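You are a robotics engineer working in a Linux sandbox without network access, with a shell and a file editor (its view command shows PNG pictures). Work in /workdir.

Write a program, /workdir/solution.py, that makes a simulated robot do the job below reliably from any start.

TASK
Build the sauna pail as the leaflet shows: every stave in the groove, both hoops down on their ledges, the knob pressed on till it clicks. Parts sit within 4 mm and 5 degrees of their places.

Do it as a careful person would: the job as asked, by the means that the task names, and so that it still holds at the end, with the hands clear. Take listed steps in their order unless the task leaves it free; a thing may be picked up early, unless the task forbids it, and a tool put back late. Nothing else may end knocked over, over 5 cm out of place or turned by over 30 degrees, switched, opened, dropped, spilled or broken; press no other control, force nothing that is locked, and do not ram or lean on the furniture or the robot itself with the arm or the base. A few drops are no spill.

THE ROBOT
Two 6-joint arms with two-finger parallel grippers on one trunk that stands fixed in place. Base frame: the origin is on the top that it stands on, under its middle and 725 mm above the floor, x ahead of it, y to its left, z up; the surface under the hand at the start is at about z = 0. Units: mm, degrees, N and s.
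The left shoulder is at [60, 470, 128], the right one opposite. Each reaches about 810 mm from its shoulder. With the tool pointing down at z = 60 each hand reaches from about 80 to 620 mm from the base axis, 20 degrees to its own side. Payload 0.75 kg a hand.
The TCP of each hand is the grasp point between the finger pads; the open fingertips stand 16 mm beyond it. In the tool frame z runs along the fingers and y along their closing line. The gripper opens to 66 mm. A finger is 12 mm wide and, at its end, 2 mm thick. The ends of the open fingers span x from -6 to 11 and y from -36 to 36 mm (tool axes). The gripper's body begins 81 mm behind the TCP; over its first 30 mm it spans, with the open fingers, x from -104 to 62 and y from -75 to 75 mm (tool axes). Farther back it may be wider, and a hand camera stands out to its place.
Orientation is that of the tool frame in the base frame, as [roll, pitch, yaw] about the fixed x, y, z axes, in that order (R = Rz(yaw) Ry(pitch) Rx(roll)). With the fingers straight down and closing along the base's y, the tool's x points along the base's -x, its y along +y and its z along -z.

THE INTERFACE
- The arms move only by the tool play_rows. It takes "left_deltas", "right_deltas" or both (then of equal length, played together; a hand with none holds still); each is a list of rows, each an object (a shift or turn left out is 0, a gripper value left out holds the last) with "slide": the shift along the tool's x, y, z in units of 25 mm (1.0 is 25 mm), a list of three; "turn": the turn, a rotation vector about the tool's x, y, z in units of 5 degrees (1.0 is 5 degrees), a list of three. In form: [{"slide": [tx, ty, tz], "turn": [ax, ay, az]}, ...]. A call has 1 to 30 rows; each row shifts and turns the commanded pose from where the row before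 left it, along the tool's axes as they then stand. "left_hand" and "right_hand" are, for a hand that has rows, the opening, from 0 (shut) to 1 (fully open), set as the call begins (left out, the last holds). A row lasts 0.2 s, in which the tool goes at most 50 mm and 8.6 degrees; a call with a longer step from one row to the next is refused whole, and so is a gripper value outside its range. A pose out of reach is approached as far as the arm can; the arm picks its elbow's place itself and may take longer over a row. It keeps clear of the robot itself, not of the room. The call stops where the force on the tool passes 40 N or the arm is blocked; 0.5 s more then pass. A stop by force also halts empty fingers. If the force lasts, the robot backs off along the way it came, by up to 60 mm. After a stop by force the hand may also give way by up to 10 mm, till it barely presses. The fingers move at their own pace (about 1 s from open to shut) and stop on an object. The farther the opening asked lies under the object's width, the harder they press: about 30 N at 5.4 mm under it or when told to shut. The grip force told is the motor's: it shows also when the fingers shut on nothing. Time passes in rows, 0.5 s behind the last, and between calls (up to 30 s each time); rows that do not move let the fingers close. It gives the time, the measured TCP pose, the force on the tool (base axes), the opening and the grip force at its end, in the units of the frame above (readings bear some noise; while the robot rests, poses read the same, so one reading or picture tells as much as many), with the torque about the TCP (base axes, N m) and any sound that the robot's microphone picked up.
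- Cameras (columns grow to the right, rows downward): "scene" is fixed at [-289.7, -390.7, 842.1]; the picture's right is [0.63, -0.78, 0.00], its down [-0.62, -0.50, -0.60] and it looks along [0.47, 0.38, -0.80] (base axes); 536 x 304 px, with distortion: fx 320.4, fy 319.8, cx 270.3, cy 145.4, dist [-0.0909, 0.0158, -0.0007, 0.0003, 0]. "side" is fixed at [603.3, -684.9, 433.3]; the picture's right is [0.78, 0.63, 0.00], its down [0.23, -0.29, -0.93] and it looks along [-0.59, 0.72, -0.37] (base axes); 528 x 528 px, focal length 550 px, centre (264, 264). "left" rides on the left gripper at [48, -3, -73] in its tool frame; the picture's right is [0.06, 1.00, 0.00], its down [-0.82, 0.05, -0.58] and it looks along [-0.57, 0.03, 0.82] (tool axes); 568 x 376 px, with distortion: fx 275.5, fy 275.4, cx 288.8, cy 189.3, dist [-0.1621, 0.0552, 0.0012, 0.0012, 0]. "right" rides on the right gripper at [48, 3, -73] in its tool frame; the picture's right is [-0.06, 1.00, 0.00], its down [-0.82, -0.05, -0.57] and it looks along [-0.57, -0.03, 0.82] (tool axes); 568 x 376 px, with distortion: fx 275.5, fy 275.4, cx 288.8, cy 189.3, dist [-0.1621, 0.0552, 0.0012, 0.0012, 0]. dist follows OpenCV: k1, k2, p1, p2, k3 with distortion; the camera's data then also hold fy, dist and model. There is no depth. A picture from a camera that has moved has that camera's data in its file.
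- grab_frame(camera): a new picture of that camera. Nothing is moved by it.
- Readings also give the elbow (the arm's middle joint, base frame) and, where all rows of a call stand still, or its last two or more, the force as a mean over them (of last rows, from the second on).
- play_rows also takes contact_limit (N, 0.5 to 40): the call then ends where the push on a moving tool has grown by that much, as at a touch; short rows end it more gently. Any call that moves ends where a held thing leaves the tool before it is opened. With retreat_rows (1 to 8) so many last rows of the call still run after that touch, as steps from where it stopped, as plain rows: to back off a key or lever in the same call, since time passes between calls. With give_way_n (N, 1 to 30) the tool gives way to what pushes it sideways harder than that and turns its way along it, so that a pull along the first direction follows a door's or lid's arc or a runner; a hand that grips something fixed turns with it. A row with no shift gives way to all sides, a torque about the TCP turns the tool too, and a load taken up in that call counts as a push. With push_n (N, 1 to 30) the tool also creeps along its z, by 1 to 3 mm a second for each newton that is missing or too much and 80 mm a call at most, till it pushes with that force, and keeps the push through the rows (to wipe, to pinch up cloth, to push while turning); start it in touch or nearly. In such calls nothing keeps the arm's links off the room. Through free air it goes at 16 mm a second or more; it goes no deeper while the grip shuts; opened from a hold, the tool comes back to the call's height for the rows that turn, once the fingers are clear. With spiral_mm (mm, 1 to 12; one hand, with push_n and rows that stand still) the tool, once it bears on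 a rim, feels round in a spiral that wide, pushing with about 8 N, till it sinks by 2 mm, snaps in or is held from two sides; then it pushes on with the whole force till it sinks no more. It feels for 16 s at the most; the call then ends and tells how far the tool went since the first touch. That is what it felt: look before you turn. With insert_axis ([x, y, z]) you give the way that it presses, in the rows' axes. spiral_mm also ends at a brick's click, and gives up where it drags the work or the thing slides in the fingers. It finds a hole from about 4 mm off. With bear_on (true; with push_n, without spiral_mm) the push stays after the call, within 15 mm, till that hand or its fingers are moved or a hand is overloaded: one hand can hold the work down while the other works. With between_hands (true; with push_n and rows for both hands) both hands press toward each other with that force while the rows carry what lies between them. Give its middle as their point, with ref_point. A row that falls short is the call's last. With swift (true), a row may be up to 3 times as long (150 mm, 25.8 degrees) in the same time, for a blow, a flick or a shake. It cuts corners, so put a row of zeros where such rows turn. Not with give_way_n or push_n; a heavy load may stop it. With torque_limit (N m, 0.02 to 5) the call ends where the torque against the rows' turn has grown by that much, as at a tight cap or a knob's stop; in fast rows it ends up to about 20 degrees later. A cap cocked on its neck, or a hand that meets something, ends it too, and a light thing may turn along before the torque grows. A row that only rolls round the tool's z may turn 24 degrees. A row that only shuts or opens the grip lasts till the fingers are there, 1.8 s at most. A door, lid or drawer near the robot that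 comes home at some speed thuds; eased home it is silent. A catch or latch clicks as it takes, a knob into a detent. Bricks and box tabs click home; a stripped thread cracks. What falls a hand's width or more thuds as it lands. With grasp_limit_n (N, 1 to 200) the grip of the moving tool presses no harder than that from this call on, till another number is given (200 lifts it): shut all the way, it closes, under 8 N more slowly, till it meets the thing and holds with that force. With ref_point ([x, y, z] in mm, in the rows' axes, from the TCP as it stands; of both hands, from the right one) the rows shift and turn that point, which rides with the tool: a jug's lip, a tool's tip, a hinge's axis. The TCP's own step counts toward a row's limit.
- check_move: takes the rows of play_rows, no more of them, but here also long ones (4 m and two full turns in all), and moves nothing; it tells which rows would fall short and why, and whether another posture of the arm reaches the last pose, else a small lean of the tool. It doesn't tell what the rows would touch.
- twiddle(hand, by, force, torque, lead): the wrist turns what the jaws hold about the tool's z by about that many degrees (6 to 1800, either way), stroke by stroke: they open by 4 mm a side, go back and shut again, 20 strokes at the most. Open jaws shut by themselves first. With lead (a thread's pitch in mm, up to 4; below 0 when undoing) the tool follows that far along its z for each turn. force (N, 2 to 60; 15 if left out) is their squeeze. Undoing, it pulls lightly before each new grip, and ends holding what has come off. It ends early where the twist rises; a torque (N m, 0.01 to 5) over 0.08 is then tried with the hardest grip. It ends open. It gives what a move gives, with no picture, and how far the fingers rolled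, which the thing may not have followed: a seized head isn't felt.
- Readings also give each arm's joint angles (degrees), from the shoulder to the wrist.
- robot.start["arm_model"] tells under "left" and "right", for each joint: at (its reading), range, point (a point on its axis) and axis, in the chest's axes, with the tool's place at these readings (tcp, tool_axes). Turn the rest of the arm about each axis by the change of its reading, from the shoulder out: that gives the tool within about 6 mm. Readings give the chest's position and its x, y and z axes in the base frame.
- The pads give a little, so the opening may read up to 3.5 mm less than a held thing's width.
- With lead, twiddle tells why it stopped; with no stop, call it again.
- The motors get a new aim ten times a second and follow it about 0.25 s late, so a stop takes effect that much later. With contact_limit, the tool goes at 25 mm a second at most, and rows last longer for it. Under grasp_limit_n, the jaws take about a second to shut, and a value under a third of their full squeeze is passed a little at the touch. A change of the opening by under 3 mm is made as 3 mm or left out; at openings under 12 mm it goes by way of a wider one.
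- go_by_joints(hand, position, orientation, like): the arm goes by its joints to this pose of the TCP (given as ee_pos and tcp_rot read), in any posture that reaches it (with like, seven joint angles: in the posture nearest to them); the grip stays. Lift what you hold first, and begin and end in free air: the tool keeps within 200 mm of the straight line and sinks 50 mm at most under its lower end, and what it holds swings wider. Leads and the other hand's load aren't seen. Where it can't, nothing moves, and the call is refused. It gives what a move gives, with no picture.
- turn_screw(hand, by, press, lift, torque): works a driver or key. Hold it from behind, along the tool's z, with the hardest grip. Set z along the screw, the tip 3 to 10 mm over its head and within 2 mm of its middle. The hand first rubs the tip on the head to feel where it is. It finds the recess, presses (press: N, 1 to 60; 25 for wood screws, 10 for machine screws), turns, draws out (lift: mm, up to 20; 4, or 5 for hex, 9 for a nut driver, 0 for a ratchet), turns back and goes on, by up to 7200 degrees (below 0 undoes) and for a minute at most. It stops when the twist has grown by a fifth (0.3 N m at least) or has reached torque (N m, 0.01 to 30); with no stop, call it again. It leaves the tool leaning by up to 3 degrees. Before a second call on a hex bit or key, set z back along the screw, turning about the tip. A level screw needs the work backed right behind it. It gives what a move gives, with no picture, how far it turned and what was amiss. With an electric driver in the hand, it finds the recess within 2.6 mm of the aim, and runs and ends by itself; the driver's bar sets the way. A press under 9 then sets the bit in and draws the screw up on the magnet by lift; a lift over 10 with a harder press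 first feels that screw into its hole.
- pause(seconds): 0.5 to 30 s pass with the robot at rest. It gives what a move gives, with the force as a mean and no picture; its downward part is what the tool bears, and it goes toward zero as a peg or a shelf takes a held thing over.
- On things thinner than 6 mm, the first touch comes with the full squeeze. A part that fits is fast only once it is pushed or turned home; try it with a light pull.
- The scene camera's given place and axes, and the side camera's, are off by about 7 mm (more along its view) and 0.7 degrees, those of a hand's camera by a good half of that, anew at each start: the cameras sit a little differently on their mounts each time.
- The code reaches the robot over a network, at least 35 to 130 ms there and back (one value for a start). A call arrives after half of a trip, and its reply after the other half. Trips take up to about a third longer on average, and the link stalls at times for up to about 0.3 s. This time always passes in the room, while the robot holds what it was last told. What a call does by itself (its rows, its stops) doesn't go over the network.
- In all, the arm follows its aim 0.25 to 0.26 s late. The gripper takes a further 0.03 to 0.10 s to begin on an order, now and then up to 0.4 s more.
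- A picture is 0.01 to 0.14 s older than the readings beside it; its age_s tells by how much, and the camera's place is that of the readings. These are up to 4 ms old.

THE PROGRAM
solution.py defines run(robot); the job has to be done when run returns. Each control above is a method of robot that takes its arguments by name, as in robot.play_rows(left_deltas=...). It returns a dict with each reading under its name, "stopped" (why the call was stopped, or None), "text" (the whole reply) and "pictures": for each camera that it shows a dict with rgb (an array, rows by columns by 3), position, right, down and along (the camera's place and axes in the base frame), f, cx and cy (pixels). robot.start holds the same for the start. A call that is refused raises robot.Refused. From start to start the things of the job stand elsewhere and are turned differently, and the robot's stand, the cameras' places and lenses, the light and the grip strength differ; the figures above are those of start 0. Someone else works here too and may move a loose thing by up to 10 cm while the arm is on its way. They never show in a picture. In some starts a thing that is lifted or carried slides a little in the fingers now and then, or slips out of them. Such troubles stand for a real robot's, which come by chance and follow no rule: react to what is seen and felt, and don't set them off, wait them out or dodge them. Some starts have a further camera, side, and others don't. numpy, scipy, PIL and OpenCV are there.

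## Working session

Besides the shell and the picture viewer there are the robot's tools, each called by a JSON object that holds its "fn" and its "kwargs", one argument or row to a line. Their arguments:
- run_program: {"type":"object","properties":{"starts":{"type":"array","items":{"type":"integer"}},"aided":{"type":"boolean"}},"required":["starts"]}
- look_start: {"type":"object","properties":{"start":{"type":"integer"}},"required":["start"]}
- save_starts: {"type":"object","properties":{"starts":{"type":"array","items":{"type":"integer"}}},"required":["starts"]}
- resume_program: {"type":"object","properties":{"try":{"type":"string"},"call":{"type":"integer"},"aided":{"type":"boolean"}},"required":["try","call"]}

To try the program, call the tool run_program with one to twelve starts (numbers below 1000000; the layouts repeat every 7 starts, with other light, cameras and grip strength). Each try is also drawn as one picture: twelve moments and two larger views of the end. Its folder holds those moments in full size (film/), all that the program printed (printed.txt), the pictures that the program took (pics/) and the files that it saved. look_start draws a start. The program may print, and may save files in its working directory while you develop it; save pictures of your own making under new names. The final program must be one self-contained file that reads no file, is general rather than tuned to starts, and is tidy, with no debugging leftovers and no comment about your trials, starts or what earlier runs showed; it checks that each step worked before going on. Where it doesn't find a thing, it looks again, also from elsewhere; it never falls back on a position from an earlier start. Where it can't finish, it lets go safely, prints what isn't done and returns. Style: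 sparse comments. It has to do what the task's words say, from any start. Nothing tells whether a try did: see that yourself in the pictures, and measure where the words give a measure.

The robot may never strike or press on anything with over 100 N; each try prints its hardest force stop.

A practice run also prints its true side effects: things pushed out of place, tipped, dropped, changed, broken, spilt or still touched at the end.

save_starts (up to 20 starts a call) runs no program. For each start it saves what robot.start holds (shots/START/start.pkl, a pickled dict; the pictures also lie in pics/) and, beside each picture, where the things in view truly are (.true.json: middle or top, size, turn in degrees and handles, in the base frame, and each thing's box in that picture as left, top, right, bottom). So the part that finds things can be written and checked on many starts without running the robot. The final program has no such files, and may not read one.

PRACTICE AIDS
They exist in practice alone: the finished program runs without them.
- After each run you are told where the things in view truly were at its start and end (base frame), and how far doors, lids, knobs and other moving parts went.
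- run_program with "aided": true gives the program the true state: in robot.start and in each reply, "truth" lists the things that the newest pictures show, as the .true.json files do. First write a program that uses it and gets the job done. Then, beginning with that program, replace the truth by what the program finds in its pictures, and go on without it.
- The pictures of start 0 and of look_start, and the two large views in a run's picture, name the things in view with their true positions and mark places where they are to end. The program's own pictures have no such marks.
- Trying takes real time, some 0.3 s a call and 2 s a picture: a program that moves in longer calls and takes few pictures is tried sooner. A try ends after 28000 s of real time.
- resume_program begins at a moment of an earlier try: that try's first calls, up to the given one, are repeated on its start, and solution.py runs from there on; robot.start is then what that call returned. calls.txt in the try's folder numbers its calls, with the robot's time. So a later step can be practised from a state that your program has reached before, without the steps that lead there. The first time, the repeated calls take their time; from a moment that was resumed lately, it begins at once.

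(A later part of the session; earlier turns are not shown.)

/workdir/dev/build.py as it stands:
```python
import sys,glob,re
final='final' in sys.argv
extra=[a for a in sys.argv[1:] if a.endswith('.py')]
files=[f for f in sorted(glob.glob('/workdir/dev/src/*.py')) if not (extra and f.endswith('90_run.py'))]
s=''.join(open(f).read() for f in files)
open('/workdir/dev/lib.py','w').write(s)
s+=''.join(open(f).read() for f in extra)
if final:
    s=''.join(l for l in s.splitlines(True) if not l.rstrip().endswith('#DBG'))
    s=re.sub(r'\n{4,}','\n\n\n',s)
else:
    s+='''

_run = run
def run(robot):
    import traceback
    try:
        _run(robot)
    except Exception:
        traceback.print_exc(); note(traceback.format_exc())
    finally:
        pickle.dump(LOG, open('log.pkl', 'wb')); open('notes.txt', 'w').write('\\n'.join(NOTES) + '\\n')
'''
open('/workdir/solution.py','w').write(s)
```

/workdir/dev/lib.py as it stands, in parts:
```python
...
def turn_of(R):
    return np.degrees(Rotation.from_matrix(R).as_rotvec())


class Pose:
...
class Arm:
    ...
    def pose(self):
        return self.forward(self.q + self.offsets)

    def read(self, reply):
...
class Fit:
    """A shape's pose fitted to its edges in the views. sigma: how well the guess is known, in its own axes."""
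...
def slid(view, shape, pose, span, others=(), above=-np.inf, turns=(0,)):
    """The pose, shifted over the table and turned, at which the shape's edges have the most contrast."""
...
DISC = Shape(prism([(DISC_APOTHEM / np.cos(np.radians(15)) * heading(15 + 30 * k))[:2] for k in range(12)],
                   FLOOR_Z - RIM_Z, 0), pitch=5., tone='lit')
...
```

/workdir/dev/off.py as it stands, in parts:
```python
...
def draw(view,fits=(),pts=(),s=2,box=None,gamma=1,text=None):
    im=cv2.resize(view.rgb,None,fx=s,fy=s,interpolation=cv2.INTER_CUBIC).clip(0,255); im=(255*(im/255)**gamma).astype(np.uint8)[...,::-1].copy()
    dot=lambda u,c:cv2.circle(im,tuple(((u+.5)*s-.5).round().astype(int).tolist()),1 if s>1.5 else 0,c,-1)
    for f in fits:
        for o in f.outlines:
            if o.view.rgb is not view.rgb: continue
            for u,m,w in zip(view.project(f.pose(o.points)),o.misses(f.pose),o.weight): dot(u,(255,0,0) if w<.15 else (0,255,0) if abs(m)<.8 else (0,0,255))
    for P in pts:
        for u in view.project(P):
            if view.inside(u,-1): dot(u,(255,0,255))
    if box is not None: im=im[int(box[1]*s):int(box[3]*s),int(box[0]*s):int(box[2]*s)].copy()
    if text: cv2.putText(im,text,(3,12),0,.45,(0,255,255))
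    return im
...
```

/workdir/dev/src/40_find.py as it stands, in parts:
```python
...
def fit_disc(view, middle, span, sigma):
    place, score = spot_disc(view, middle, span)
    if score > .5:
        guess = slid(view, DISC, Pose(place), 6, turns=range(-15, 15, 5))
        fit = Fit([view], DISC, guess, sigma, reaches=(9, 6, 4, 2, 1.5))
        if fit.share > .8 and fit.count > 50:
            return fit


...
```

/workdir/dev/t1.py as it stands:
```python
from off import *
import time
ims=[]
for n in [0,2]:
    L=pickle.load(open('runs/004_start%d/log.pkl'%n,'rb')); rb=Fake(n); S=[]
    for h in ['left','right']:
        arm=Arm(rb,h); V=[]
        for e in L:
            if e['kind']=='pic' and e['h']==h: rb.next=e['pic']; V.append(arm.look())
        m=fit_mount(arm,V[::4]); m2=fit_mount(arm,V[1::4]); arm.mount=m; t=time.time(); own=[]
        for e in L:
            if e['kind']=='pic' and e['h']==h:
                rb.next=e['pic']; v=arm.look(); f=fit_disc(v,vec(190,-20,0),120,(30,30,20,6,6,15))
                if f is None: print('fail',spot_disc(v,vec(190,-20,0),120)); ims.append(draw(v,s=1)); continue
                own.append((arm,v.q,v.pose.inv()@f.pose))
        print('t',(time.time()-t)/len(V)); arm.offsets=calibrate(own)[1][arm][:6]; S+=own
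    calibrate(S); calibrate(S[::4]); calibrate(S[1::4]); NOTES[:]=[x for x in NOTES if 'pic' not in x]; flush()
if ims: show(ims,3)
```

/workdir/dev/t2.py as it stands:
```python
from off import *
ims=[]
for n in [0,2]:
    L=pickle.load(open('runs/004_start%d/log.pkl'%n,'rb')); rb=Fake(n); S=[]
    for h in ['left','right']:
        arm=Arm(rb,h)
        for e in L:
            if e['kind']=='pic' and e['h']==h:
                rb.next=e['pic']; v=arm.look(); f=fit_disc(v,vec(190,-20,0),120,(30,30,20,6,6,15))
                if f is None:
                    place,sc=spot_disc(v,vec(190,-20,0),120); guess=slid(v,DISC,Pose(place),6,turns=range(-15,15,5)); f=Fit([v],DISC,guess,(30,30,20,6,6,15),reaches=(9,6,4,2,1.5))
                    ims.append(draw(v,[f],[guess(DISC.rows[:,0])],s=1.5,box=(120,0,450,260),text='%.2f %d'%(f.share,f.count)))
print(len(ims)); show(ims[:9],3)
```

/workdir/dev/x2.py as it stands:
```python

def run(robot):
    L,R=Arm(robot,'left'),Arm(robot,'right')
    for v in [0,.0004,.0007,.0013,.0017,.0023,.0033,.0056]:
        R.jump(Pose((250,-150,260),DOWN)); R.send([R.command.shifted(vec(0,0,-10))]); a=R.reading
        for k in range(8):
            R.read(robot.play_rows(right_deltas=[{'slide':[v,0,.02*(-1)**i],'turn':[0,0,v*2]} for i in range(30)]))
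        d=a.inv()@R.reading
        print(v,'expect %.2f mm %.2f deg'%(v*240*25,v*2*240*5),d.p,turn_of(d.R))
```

View /workdir/pics/m.png

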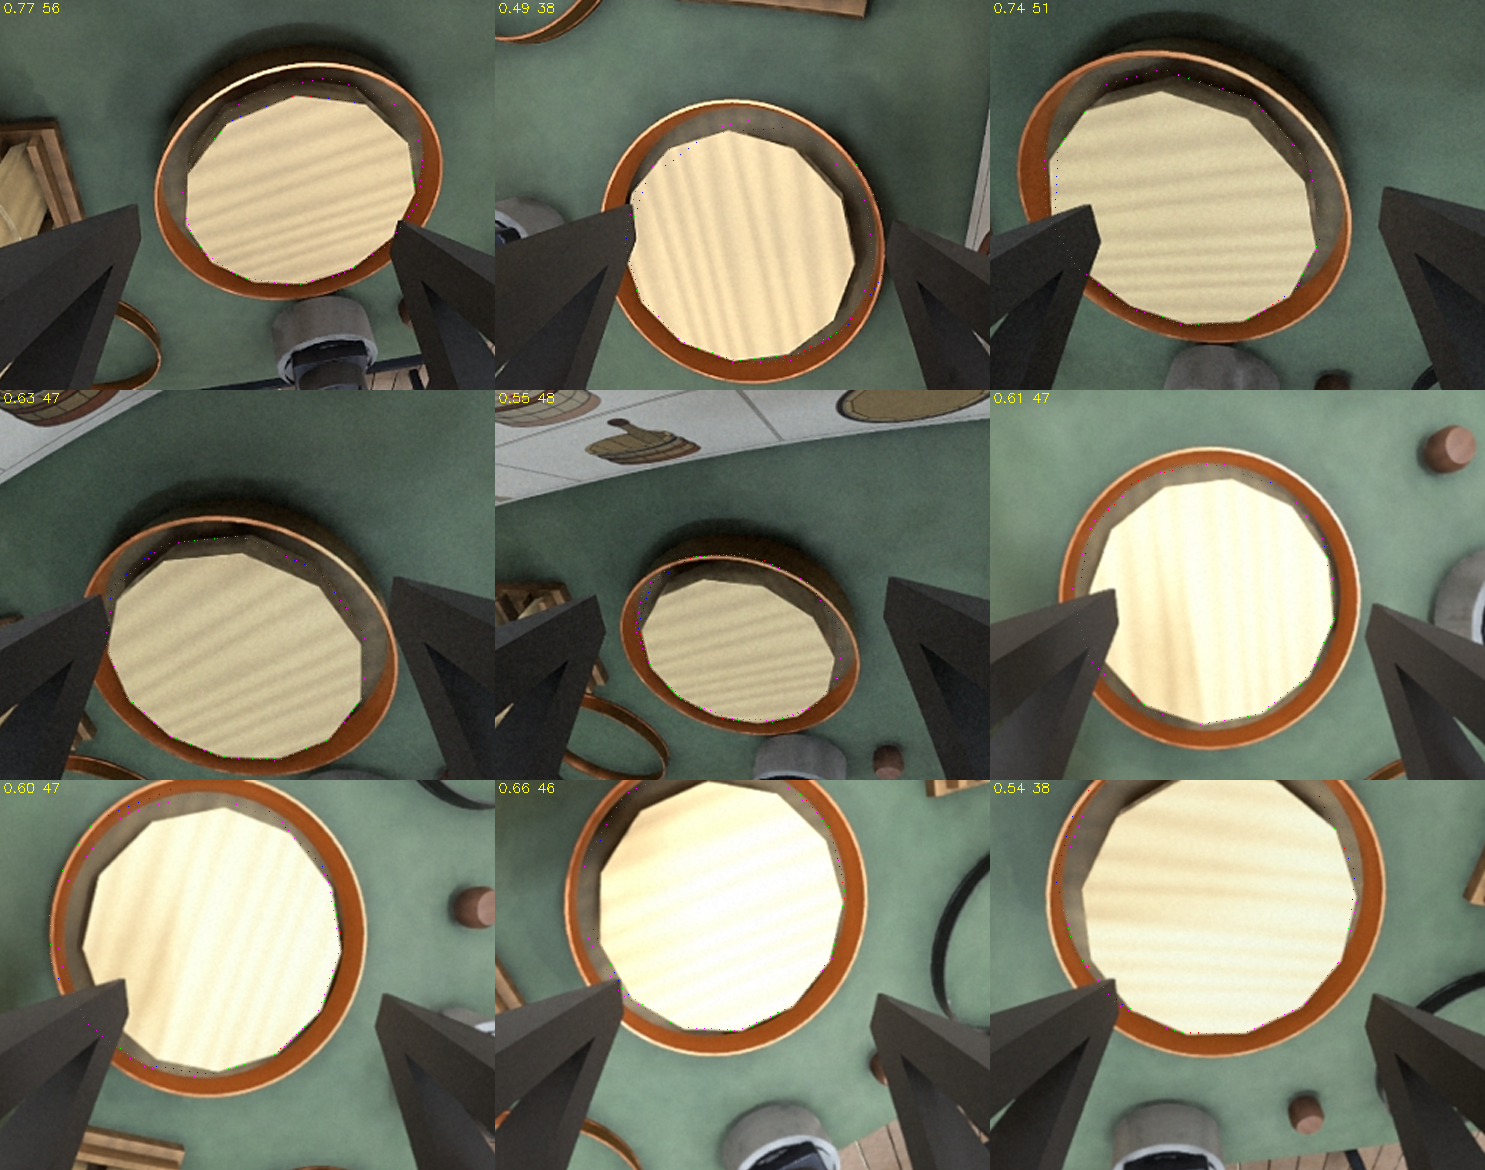

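```bash
cd /workdir; python3 - <<'E'
s=open('dev/src/40_find.py').read()
s=s.replace('''        guess = slid(view, DISC, Pose(place), 6, turns=range(-15, 15, 5))
        fit = Fit([view], DISC, guess, sigma, reaches=(9, 6, 4, 2, 1.5))
''','''        rough = Fit([view], DISC, Pose(place), (20, 20, sigma[2], .1, .1, .1), reaches=(25, 18)).pose
        guess = slid(view, DISC, rough, 4, turns=range(-15, 15, 5))
        fit = Fit([view], DISC, guess, sigma, reaches=(12, 8, 5, 3, 1.5))
''')
open('dev/src/40_find.py','w').write(s)
s=open('dev/off.py').read()
s=s.replace("1 if s>1.5 else 0,c,-1)","1,c,-1)")
open('dev/off.py','w').write(s)
E
python3 dev/build.py dev/x2.py; python3 dev/t1.py | cut -c1-150 | grep -v '^   '
```

```text
t 0.10510608128138951
fail (array([207.5,  15. ,  32. ]), np.float32(1.4573417))
fail (array([202.5,  12.5,  32. ]), np.float32(1.6354084))
fail (array([217.5,   2.5,  32. ]), np.float32(1.480684))
fail (array([205. ,  17.5,  32. ]), np.float32(1.5617275))
fail (array([212.5,  17.5,  32. ]), np.float32(1.5690621))
fail (array([200. ,   7.5,  32. ]), np.float32(1.4180107))
t 0.11758874995367867
mount left 0.99 89 [-4.52  3.56  5.87] [0.11 0.22 0.17]
mount left 0.99 89 [-4.54  3.53  5.93] [0.08 0.23 0.14]
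calib 28 [0.16 0.14 0.21 0.19 0.16 0.06] [178.44  12.67  32.  ] -16.34
mount right 0.99 89 [ 4.6  -2.4  -2.68] [-0.07  0.01 -0.04]
mount right 0.99 89 [ 4.6  -2.42 -2.72] [-0.1   0.   -0.07]
calib 22 [0.15 0.22 0.31 0.2  0.13 0.07] [170.87  17.06  32.  ] -15.85
calib 50 [0.16 0.21 0.27 0.2  0.16 0.07] [179.72  13.72  32.  ] -16.47
calib 13 [0.18 0.21 0.33 0.17 0.14 0.04] [178.13  14.25  32.  ] -16.64
calib 13 [0.17 0.22 0.3  0.14 0.12 0.07] [178.61  13.24  32.  ] -16.63
fail (array([247.5, -27.5,  32. ]), np.float32(1.4045823))
fail (array([245. , -37.5,  32. ]), np.float32(1.4172723))
fail (array([242.5, -22.5,  32. ]), np.float32(1.4895024))
fail (array([242.5, -22.5,  32. ]), np.float32(1.4044248))
fail (array([232.5, -12.5,  32. ]), np.float32(1.288587))
t 0.1160116195678711
fail (array([217.5, -45. ,  32. ]), np.float32(1.3666799))
fail (array([215., -50.,  32.]), np.float32(1.6554604))
fail (array([177.5,  40. ,  32. ]), np.float32(0.31274873))
fail (array([220., -50.,  32.]), np.float32(1.7429403))
fail (array([222.5, -50. ,  32. ]), np.float32(1.498256))
fail (array([217.5, -47.5,  32. ]), np.float32(1.553166))
t 0.10837307146617345
mount left 0.98 88 [-4.06  0.35  7.71] [ 0.15 -0.05  0.05]
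mount left 0.98 88 [-4.08  0.33  7.76] [ 0.13 -0.04  0.01]
calib 23 [0.23 0.26 0.29 0.26 0.19 0.09] [211.82 -58.48  32.  ] -5.41
mount right 0.98 88 [-0.83  4.03  4.08] [-0.18 -0.02 -0.26]
mount right 0.98 88 [-0.86  4.01  4.17] [-0.16  0.   -0.28]
calib 22 [0.22 0.22 0.35 0.29 0.2  0.09] [221.68 -53.18  32.  ] -3.89
calib 45 [0.24 0.24 0.32 0.27 0.19 0.09] [224.3  -54.43  32.  ] -4.20
calib 12 [0.22 0.18 0.35 0.25 0.16 0.05] [224.94 -54.19  32.  ] -4.29
calib 11 [0.23 0.17 0.28 0.16 0.23 0.06] [223.05 -54.69  32.  ] -4.19
```

```bash
cd /workdir; python3 - <<'E'
s=open('dev/t2.py').read()
s=s.replace("guess=slid(v,DISC,Pose(place),6,turns=range(-15,15,5)); f=Fit([v],DISC,guess,(30,30,20,6,6,15),reaches=(9,6,4,2,1.5))","f0=Fit([v], DISC, Pose(place), (20, 20, 20, .1, .1, .1), reaches=(25, 18)); guess=slid(v,DISC,f0.pose,4,turns=range(-15,15,5)); f=Fit([v],DISC,guess,(30,30,20,6,6,15),reaches=(12,8,5,3,1.5)); print(place,f0.pose.p,guess.p,f.pose.p,turn_of(f.pose.R),f.share,f.count)")
s=s.replace("[f],[guess(DISC.rows[:,0])]","[f0],[Pose(place)(DISC.rows[:,0])]").replace("ims[:9]","ims[:6]")
open('dev/t2.py','w').write(s)
E
python3 dev/t2.py | head -8
```

```text
[190. -10.  32.] [201.59 -13.16  42.5 ] [201.18 -11.79  42.5 ] [178.28  -9.49  25.05] [-0.37 -0.7  -9.34] 0.6363636363636364 56
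[200. -10.  32.] [207.03  -8.04  37.96] [206.68  -6.56  37.96] [198.19  -9.02  23.16] [ -5.58   8.91 -12.92] 0.41975308641975306 34
[192.5 -15.   32. ] [203.9  -13.55  40.96] [203.59 -13.86  40.96] [197.86 -17.    28.94] [4.56 9.77 9.66] 0.32098765432098764 26
[210.  15.  32.] [214.07  11.99  36.69] [213.07  11.    36.69] [211.42  15.91  30.64] [ -1.52   5.48 -11.95] 0.41025641025641024 32
[205.   12.5  32. ] [214.06   8.47  42.72] [213.31   7.71  42.72] [211.98   9.02  39.01] [  0.51   2.64 -10.05] 0.5263157894736842 40
[220.   5.  32.] [217.84   4.55  29.51] [218.28   5.    29.51] [215.39   5.72  26.57] [  2.12   2.28 -13.11] 0.5416666666666666 52
[210.  20.  32.] [211.04  22.3   38.97] [210.84  20.2   38.97] [202.07  23.79  33.  ] [ -4.82  -3.78 -13.45] 0.7241379310344828 42
[197.5   5.   32. ] [195.76  -1.27  40.64] [193.51  -3.53  40.64] [193.06  -3.45  43.93] [  4.9  -13.59   6.48] 0.5230769230769231 34
```

View /workdir/pics/m.png

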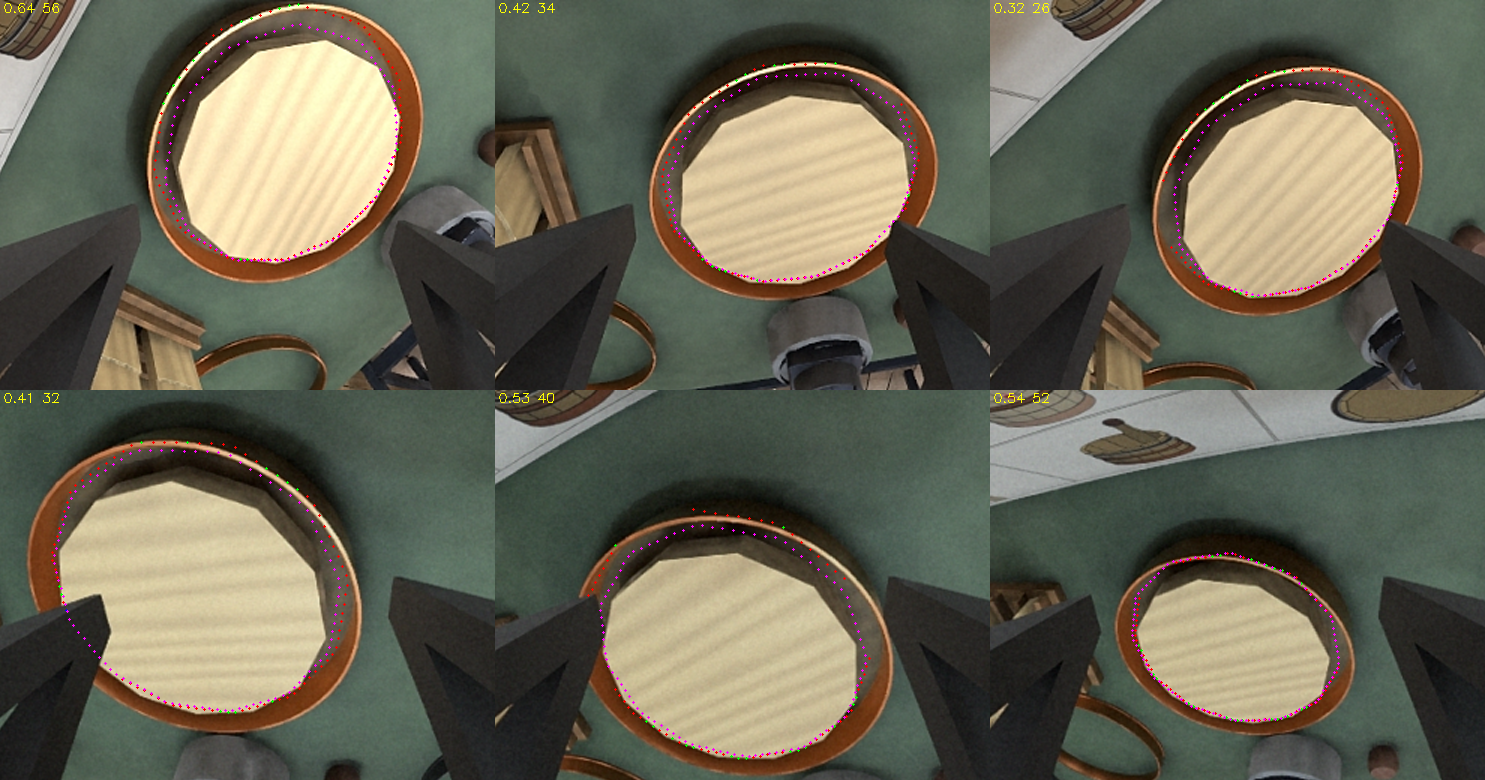

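```bash
cd /workdir; ls dev dev/src runs; cat dev/src/00_head.py dev/src/10_arm.py
```

```text
dev:
a1.py
a2.py
a3.py
a4.py
a5.py
a6.py
a7.py
a8.py
base0.py
base1.py
build.py
crop.py
g1.py
g2.py
g3.py
kin.py
lib.py
mont.py
off.py
plot.py
src
t1.py
t2.py
vis1.py
x1.py
x2.py

dev/src:
00_head.py
10_arm.py
20_view.py
30_shapes.py
40_find.py

runs:
002_start3
003_start0
004_start0
004_start2
005_start0
005_start13
006_start3
007_start0
007_start13
008_start0
009_start0
010_start0
011_start0
012_start0
"""Builds the sauna pail: handle stave, eleven staves, copper hoop, black hoop, knob."""
import copy
import pickle  #DBG

import cv2
import numpy as np
from scipy.spatial import ConvexHull
from scipy.spatial.transform import Rotation

np.set_printoptions(precision=2, suppress=True, linewidth=200)  #DBG
LOG = []  #DBG
NOTES = []  #DBG
def note(*a): NOTES.append(' '.join('%.2f' % x if isinstance(x, float) else str(x) for x in a))  #DBG


class Trouble(Exception):
    """A step that did not work."""


# ---------------------------------------------------------------- geometry

UP = np.array([0., 0., 1.])
DOWN = np.diag([-1., 1., -1.])


def vec(*a):
    return np.array(a, float)


def norm(v):
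    return float(np.linalg.norm(v))


def unit(v):
    return v / np.linalg.norm(v, axis=-1, keepdims=True)


def heading(a):
    return vec(np.cos(np.radians(a)), np.sin(np.radians(a)), 0)


def bearing(v):
    return float(np.degrees(np.arctan2(v[1], v[0])))


def wrap(a, period=360.):
    return (a + period / 2) % period - period / 2


def rot_x(a):
    c, s = np.cos(np.radians(a)), np.sin(np.radians(a))
    return np.array([[1, 0, 0], [0, c, -s], [0, s, c]])


def rot_y(a):
    c, s = np.cos(np.radians(a)), np.sin(np.radians(a))
    return np.array([[c, 0, s], [0, 1, 0], [-s, 0, c]])


def rot_z(a):
    c, s = np.cos(np.radians(a)), np.sin(np.radians(a))
    return np.array([[c, -s, 0], [s, c, 0], [0, 0, 1]])


def rot_of(v):
    return cv2.Rodrigues(np.radians(np.asarray(v, float)))[0]


def turn_of(R):
    return np.degrees(Rotation.from_matrix(R).as_rotvec())


class Pose:
    def __init__(self, p=(0, 0, 0), R=np.eye(3)):
        self.p, self.R = np.array(p, float), R

    def __matmul__(self, other):
        return Pose(self(other.p), self.R @ other.R)

    def __call__(self, points):
        return np.asarray(points) @ self.R.T + self.p

    def inv(self):
        return Pose(-self.R.T @ self.p, self.R.T)

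    def shifted(self, d):
        return Pose(self.p + d, self.R)

    def nudged(self, x):
        """Shifted by x[:3] and turned by x[3:], both in its own axes."""
        return self @ Pose(x[:3], rot_of(x[3:6]))

    def towards(self, other, t):
        return Pose(self.p + t * (other.p - self.p), self.R @ rot_of(t * turn_of(self.R.T @ other.R)))

    def gap(self, other):
        return norm(other.p - self.p), norm(turn_of(self.R.T @ other.R))


def standing(x, y, z, yaw):
    return Pose((x, y, z), rot_z(yaw))


# ---------------------------------------------------------------- arms

UPPER_ARM, FOREARM, HAND = vec(59.55, 0, 300), 300., 199.8
JOINT_LOW = vec(-60, -100, 26, -170, 5, -171)
JOINT_HIGH = vec(76.0, 66, 174, 170, 122, 171)  # farther in, the waist meets the robot's body
FULL_OPEN = 66.


class Arm:
    """One arm. Poses are true ones: the joint readings plus the calibrated offsets."""

    def __init__(self, robot, name):
        self.robot, self.name = robot, name
        self.side = 1 if name == 'left' else -1
        start = robot.start
        self.shoulder = vec(*start['arm_model'][name]['point'][1]) + vec(*start['chest position'])
        self.offsets = np.zeros(6)
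        self.opening = FULL_OPEN
        self.read(start)
        self.command = self.reading
        self.stated_mount = self.reading.inv() @ picture_pose(start['pictures'][name])
        self.mount = self.stated_mount

    def forward(self, q, jacobian=False):
        s = -self.side
        waist = rot_z(s * q[0])
        elbow = self.shoulder + waist @ rot_y(q[1]) @ UPPER_ARM
        fore = waist @ rot_y(q[1] + q[2])
        wrist = elbow + FOREARM * fore[:, 2]
        hand = fore @ rot_z(s * q[3]) @ rot_y(q[4])
        pose = Pose(wrist + HAND * hand[:, 2], hand @ rot_z(s * q[5]))
        if not jacobian:
            return pose
        axes = np.array([s * UP, waist[:, 1], waist[:, 1], s * fore[:, 2], hand[:, 1], s * hand[:, 2]])
        levers = pose.p - np.array([self.shoulder, self.shoulder, elbow, wrist, wrist, wrist])
        return pose, np.vstack([np.radians(np.cross(axes, levers)).T, axes.T])

    def inverse(self, pose):
        s = -self.side
        w = pose.p - HAND * pose.R[:, 2] - self.shoulder
        upper, lean = norm(UPPER_ARM), np.degrees(np.arctan2(UPPER_ARM[0], UPPER_ARM[2]))
        bend = np.arccos(np.clip((w @ w - upper ** 2 - FOREARM ** 2) / (2 * upper * FOREARM), -1, 1))
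        shoulder = np.degrees(np.arctan2(norm(w[:2]), w[2])
                              - np.arctan2(FOREARM * np.sin(bend), upper + FOREARM * np.cos(bend))) - lean
        elbow = np.degrees(bend) + lean
        M = (rot_z(bearing(w)) @ rot_y(shoulder + elbow)).T @ pose.R
        return vec(s * bearing(w), shoulder, elbow, s * bearing(M[:2, 2]),
                   np.degrees(np.arccos(np.clip(M[2, 2], -1, 1))), s * bearing((-M[2, 0], M[2, 1])))

    def joints_for(self, pose):
        return self.inverse(pose) - self.offsets

    def slack(self, pose):
        """Degrees left to the nearest joint limit; below 0 where the pose is out of reach."""
        q = self.joints_for(pose)
        return float(min((q - JOINT_LOW).min(), (JOINT_HIGH - q).min()))

    @property
    def pose(self):
        return self.forward(self.q + self.offsets)

    def read(self, reply):
        key = self.name + '_'
        self.reply = reply
        self.reading = Pose(reply[key + 'ee_pos'],
                            Rotation.from_euler('xyz', reply[key + 'tcp_rot'], degrees=True).as_matrix())
        self.width = reply[key + 'width']
        q = vec(*reply[key + 'joint angles'])[[0, 1, 3, 4, 5, 6]]
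        pose, J = self.forward(q, True)
        miss = np.r_[self.reading.p - pose.p, turn_of(self.reading.R @ pose.R.T), np.zeros(6)]
        weight = np.r_[[.5] * 3, [1.] * 9]
        self.q = q + np.linalg.lstsq(np.vstack([J, np.eye(6)]) * weight[:, None], miss * weight, rcond=None)[0]

    @staticmethod
    def lags(q):
        """How far friction and weight leave each joint from its command, moving up and moving down in angle."""
        load = np.sin(np.radians(q[1] + 11))
        return vec(-.14, .55 * load - .1, .15, -.1, -.28, -.18), vec(.15, 1.4 * load + 1.55, .8, .11, .05, .17)

    def commands_for(self, path):
        """Commanded poses that make the joints follow the path in spite of their friction."""
        held = self.inverse(self.command)
        rising, falling = self.lags(self.q)
        lag = np.clip(self.q - held, rising - .3, falling + .3)
        at, commands = self.q, []
        for i, q in enumerate(path):
            step = q - at
            rising, falling = self.lags(q)
            lag = np.where(step > .04, rising, np.where(step < -.04, falling, lag))
            if i == 0 and abs(at - lag - held).max() > .8:
                commands.append(at - lag)
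            at = np.where(abs(step) > .04, q, at)
            commands.append(at - lag)
        return [self.forward(np.minimum(q, JOINT_HIGH + .5)) for q in commands]

    def rows_to(self, commands):
        """Rows in the steps that the robot rounds them to, each with the commanded pose it leads to."""
        rows, last = [], self.command
        for goal in commands:
            shift, turn = last.gap(goal)
            parts, begin = int(max(shift / 48, turn / 8.3)) + 1, last
            for i in range(1, parts + 1):
                delta = last.inv() @ begin.towards(goal, i / parts)
                step = np.r_[delta.p.round(1), turn_of(delta.R).round(2)]
                last = last.nudged(step)
                rows.append(({'slide': (step[:3] / 25).tolist(), 'turn': (step[3:] / 5).tolist()}, last))
        return rows

    def take(self, reply, command):
        """Takes in a reply. Returns whether the rows ran to their end."""
        self.read(reply)
        short = any(line.startswith(self.name + ' hand out of reach') for line in reply['text'].split('\n'))
        done = not (reply['stopped'] or short)
        self.command = command if done else self.reading
        LOG.append(dict(kind='move', h=self.name, q=self.q, rep={k: v for k, v in reply.items() if k not in ('pictures', 'truth')}, cmd=(command.p, command.R)))  #DBG
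        if not done: note('   !!', self.name, [l for l in reply['text'].split('\n') if 'stopped' in l or 'reach' in l])  #DBG
        return done

    def send(self, commands, rest=1, opening=None, **options):
        rows = self.rows_to(commands + [commands[-1]] * rest)
        if opening is not None:
            self.opening = opening
        options[self.name + '_hand'] = self.opening / FULL_OPEN
        for i in range(0, len(rows), 30):
            part = rows[i:i + 30]
            reply = self.robot.play_rows(**{self.name + '_deltas': [row for row, _ in part]}, **options)
            if not self.take(reply, part[-1][1]):
                return False
        return True

    def jump(self, goal):
        """By the robot's own planner, after which the commanded pose is known exactly."""
        q = self.joints_for(goal)
        command = self.forward(q)
        reply = self.robot.go_by_joints(
            hand=self.name, position=command.p.tolist(), like=np.insert(q, 2, 0).tolist(),
            orientation=Rotation.from_matrix(command.R).as_euler('xyz', degrees=True).tolist())
        return self.take(reply, command)

    def line_path(self, goals, step):
        last, path = self.pose, []
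        for goal in goals:
            shift, turn = last.gap(goal)
            n = int(max(shift / step, turn / min(7., step / 2))) + 1
            path += [self.joints_for(last.towards(goal, i / n)) for i in range(1, n + 1)]
            last = goal
        return path

    def line(self, *goals, step=20., **options):
        """Straight through the goals."""
        return self.send(self.commands_for(self.line_path(goals, step)), **options)

    def swing(self, *goals, step=35., **options):
        """Through the goals by the joints, for long turns."""
        last, path = self.q, []
        for goal in goals:
            q = self.joints_for(goal)
            samples = [self.forward(last + t * (q - last)) for t in np.linspace(0, 1, 9)]
            shift, turn = np.max([a.gap(b) for a, b in zip(samples, samples[1:])], axis=0) * 8
            n = int(max(shift / step, turn / 7.5)) + 1
            path += [last + (q - last) * i / n for i in range(1, n + 1)]
            last = q
        return self.send(self.commands_for(path), **options)

    def grip(self, opening, rest=5, **options):
        self.send([self.command], rest=rest, opening=opening, **options)
        return self.width

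    def settle(self, goal, point=(0, 0, 0), within=.5, turn=.7, tries=6):
        """Corrects until the point, given in the tool's frame, is where the goal has it."""
        want = self.joints_for(goal)
        for i in range(tries + 1):
            miss = (goal(point) - self.pose(point)) * vec(1, 1, .4)
            note('     settle', i, goal(point) - self.pose(point), want - self.q)  #DBG
            if i == tries or (norm(miss) < within and self.pose.gap(goal)[1] < turn):
                return norm(miss)
            held, step = self.inverse(self.command), want - self.q
            rising, falling = self.lags(self.q)
            loose = np.where(step > 0, self.q - held - rising, falling - self.q + held)
            extra = np.sign(step) * np.where(loose > .25, loose - .15, .02)
            self.send([self.forward(held + np.where(abs(step) > .04, step + extra, 0))])

    def look(self):
        picture = self.robot.grab_frame(camera=self.name)['pictures'][self.name]
        view = View(picture)
        self.q = view.q = self.inverse(view.pose @ self.stated_mount.inv())
        view.pose = self.pose @ self.mount
        view.fingers = [(FINGERS[s], self.pose @ Pose((0, s * self.width / 2, 0))) for s in (1, -1)]
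        LOG.append(dict(kind='pic', h=self.name, pic=picture, q=view.q, width=self.width, pose=(view.pose.p, view.pose.R), off=self.offsets, mount=(self.mount.p, self.mount.R), smount=(self.stated_mount.p, self.stated_mount.R), n=len(NOTES)))  #DBG
        note('   pic', len(LOG) - 1, self.name)  #DBG
        return view
```

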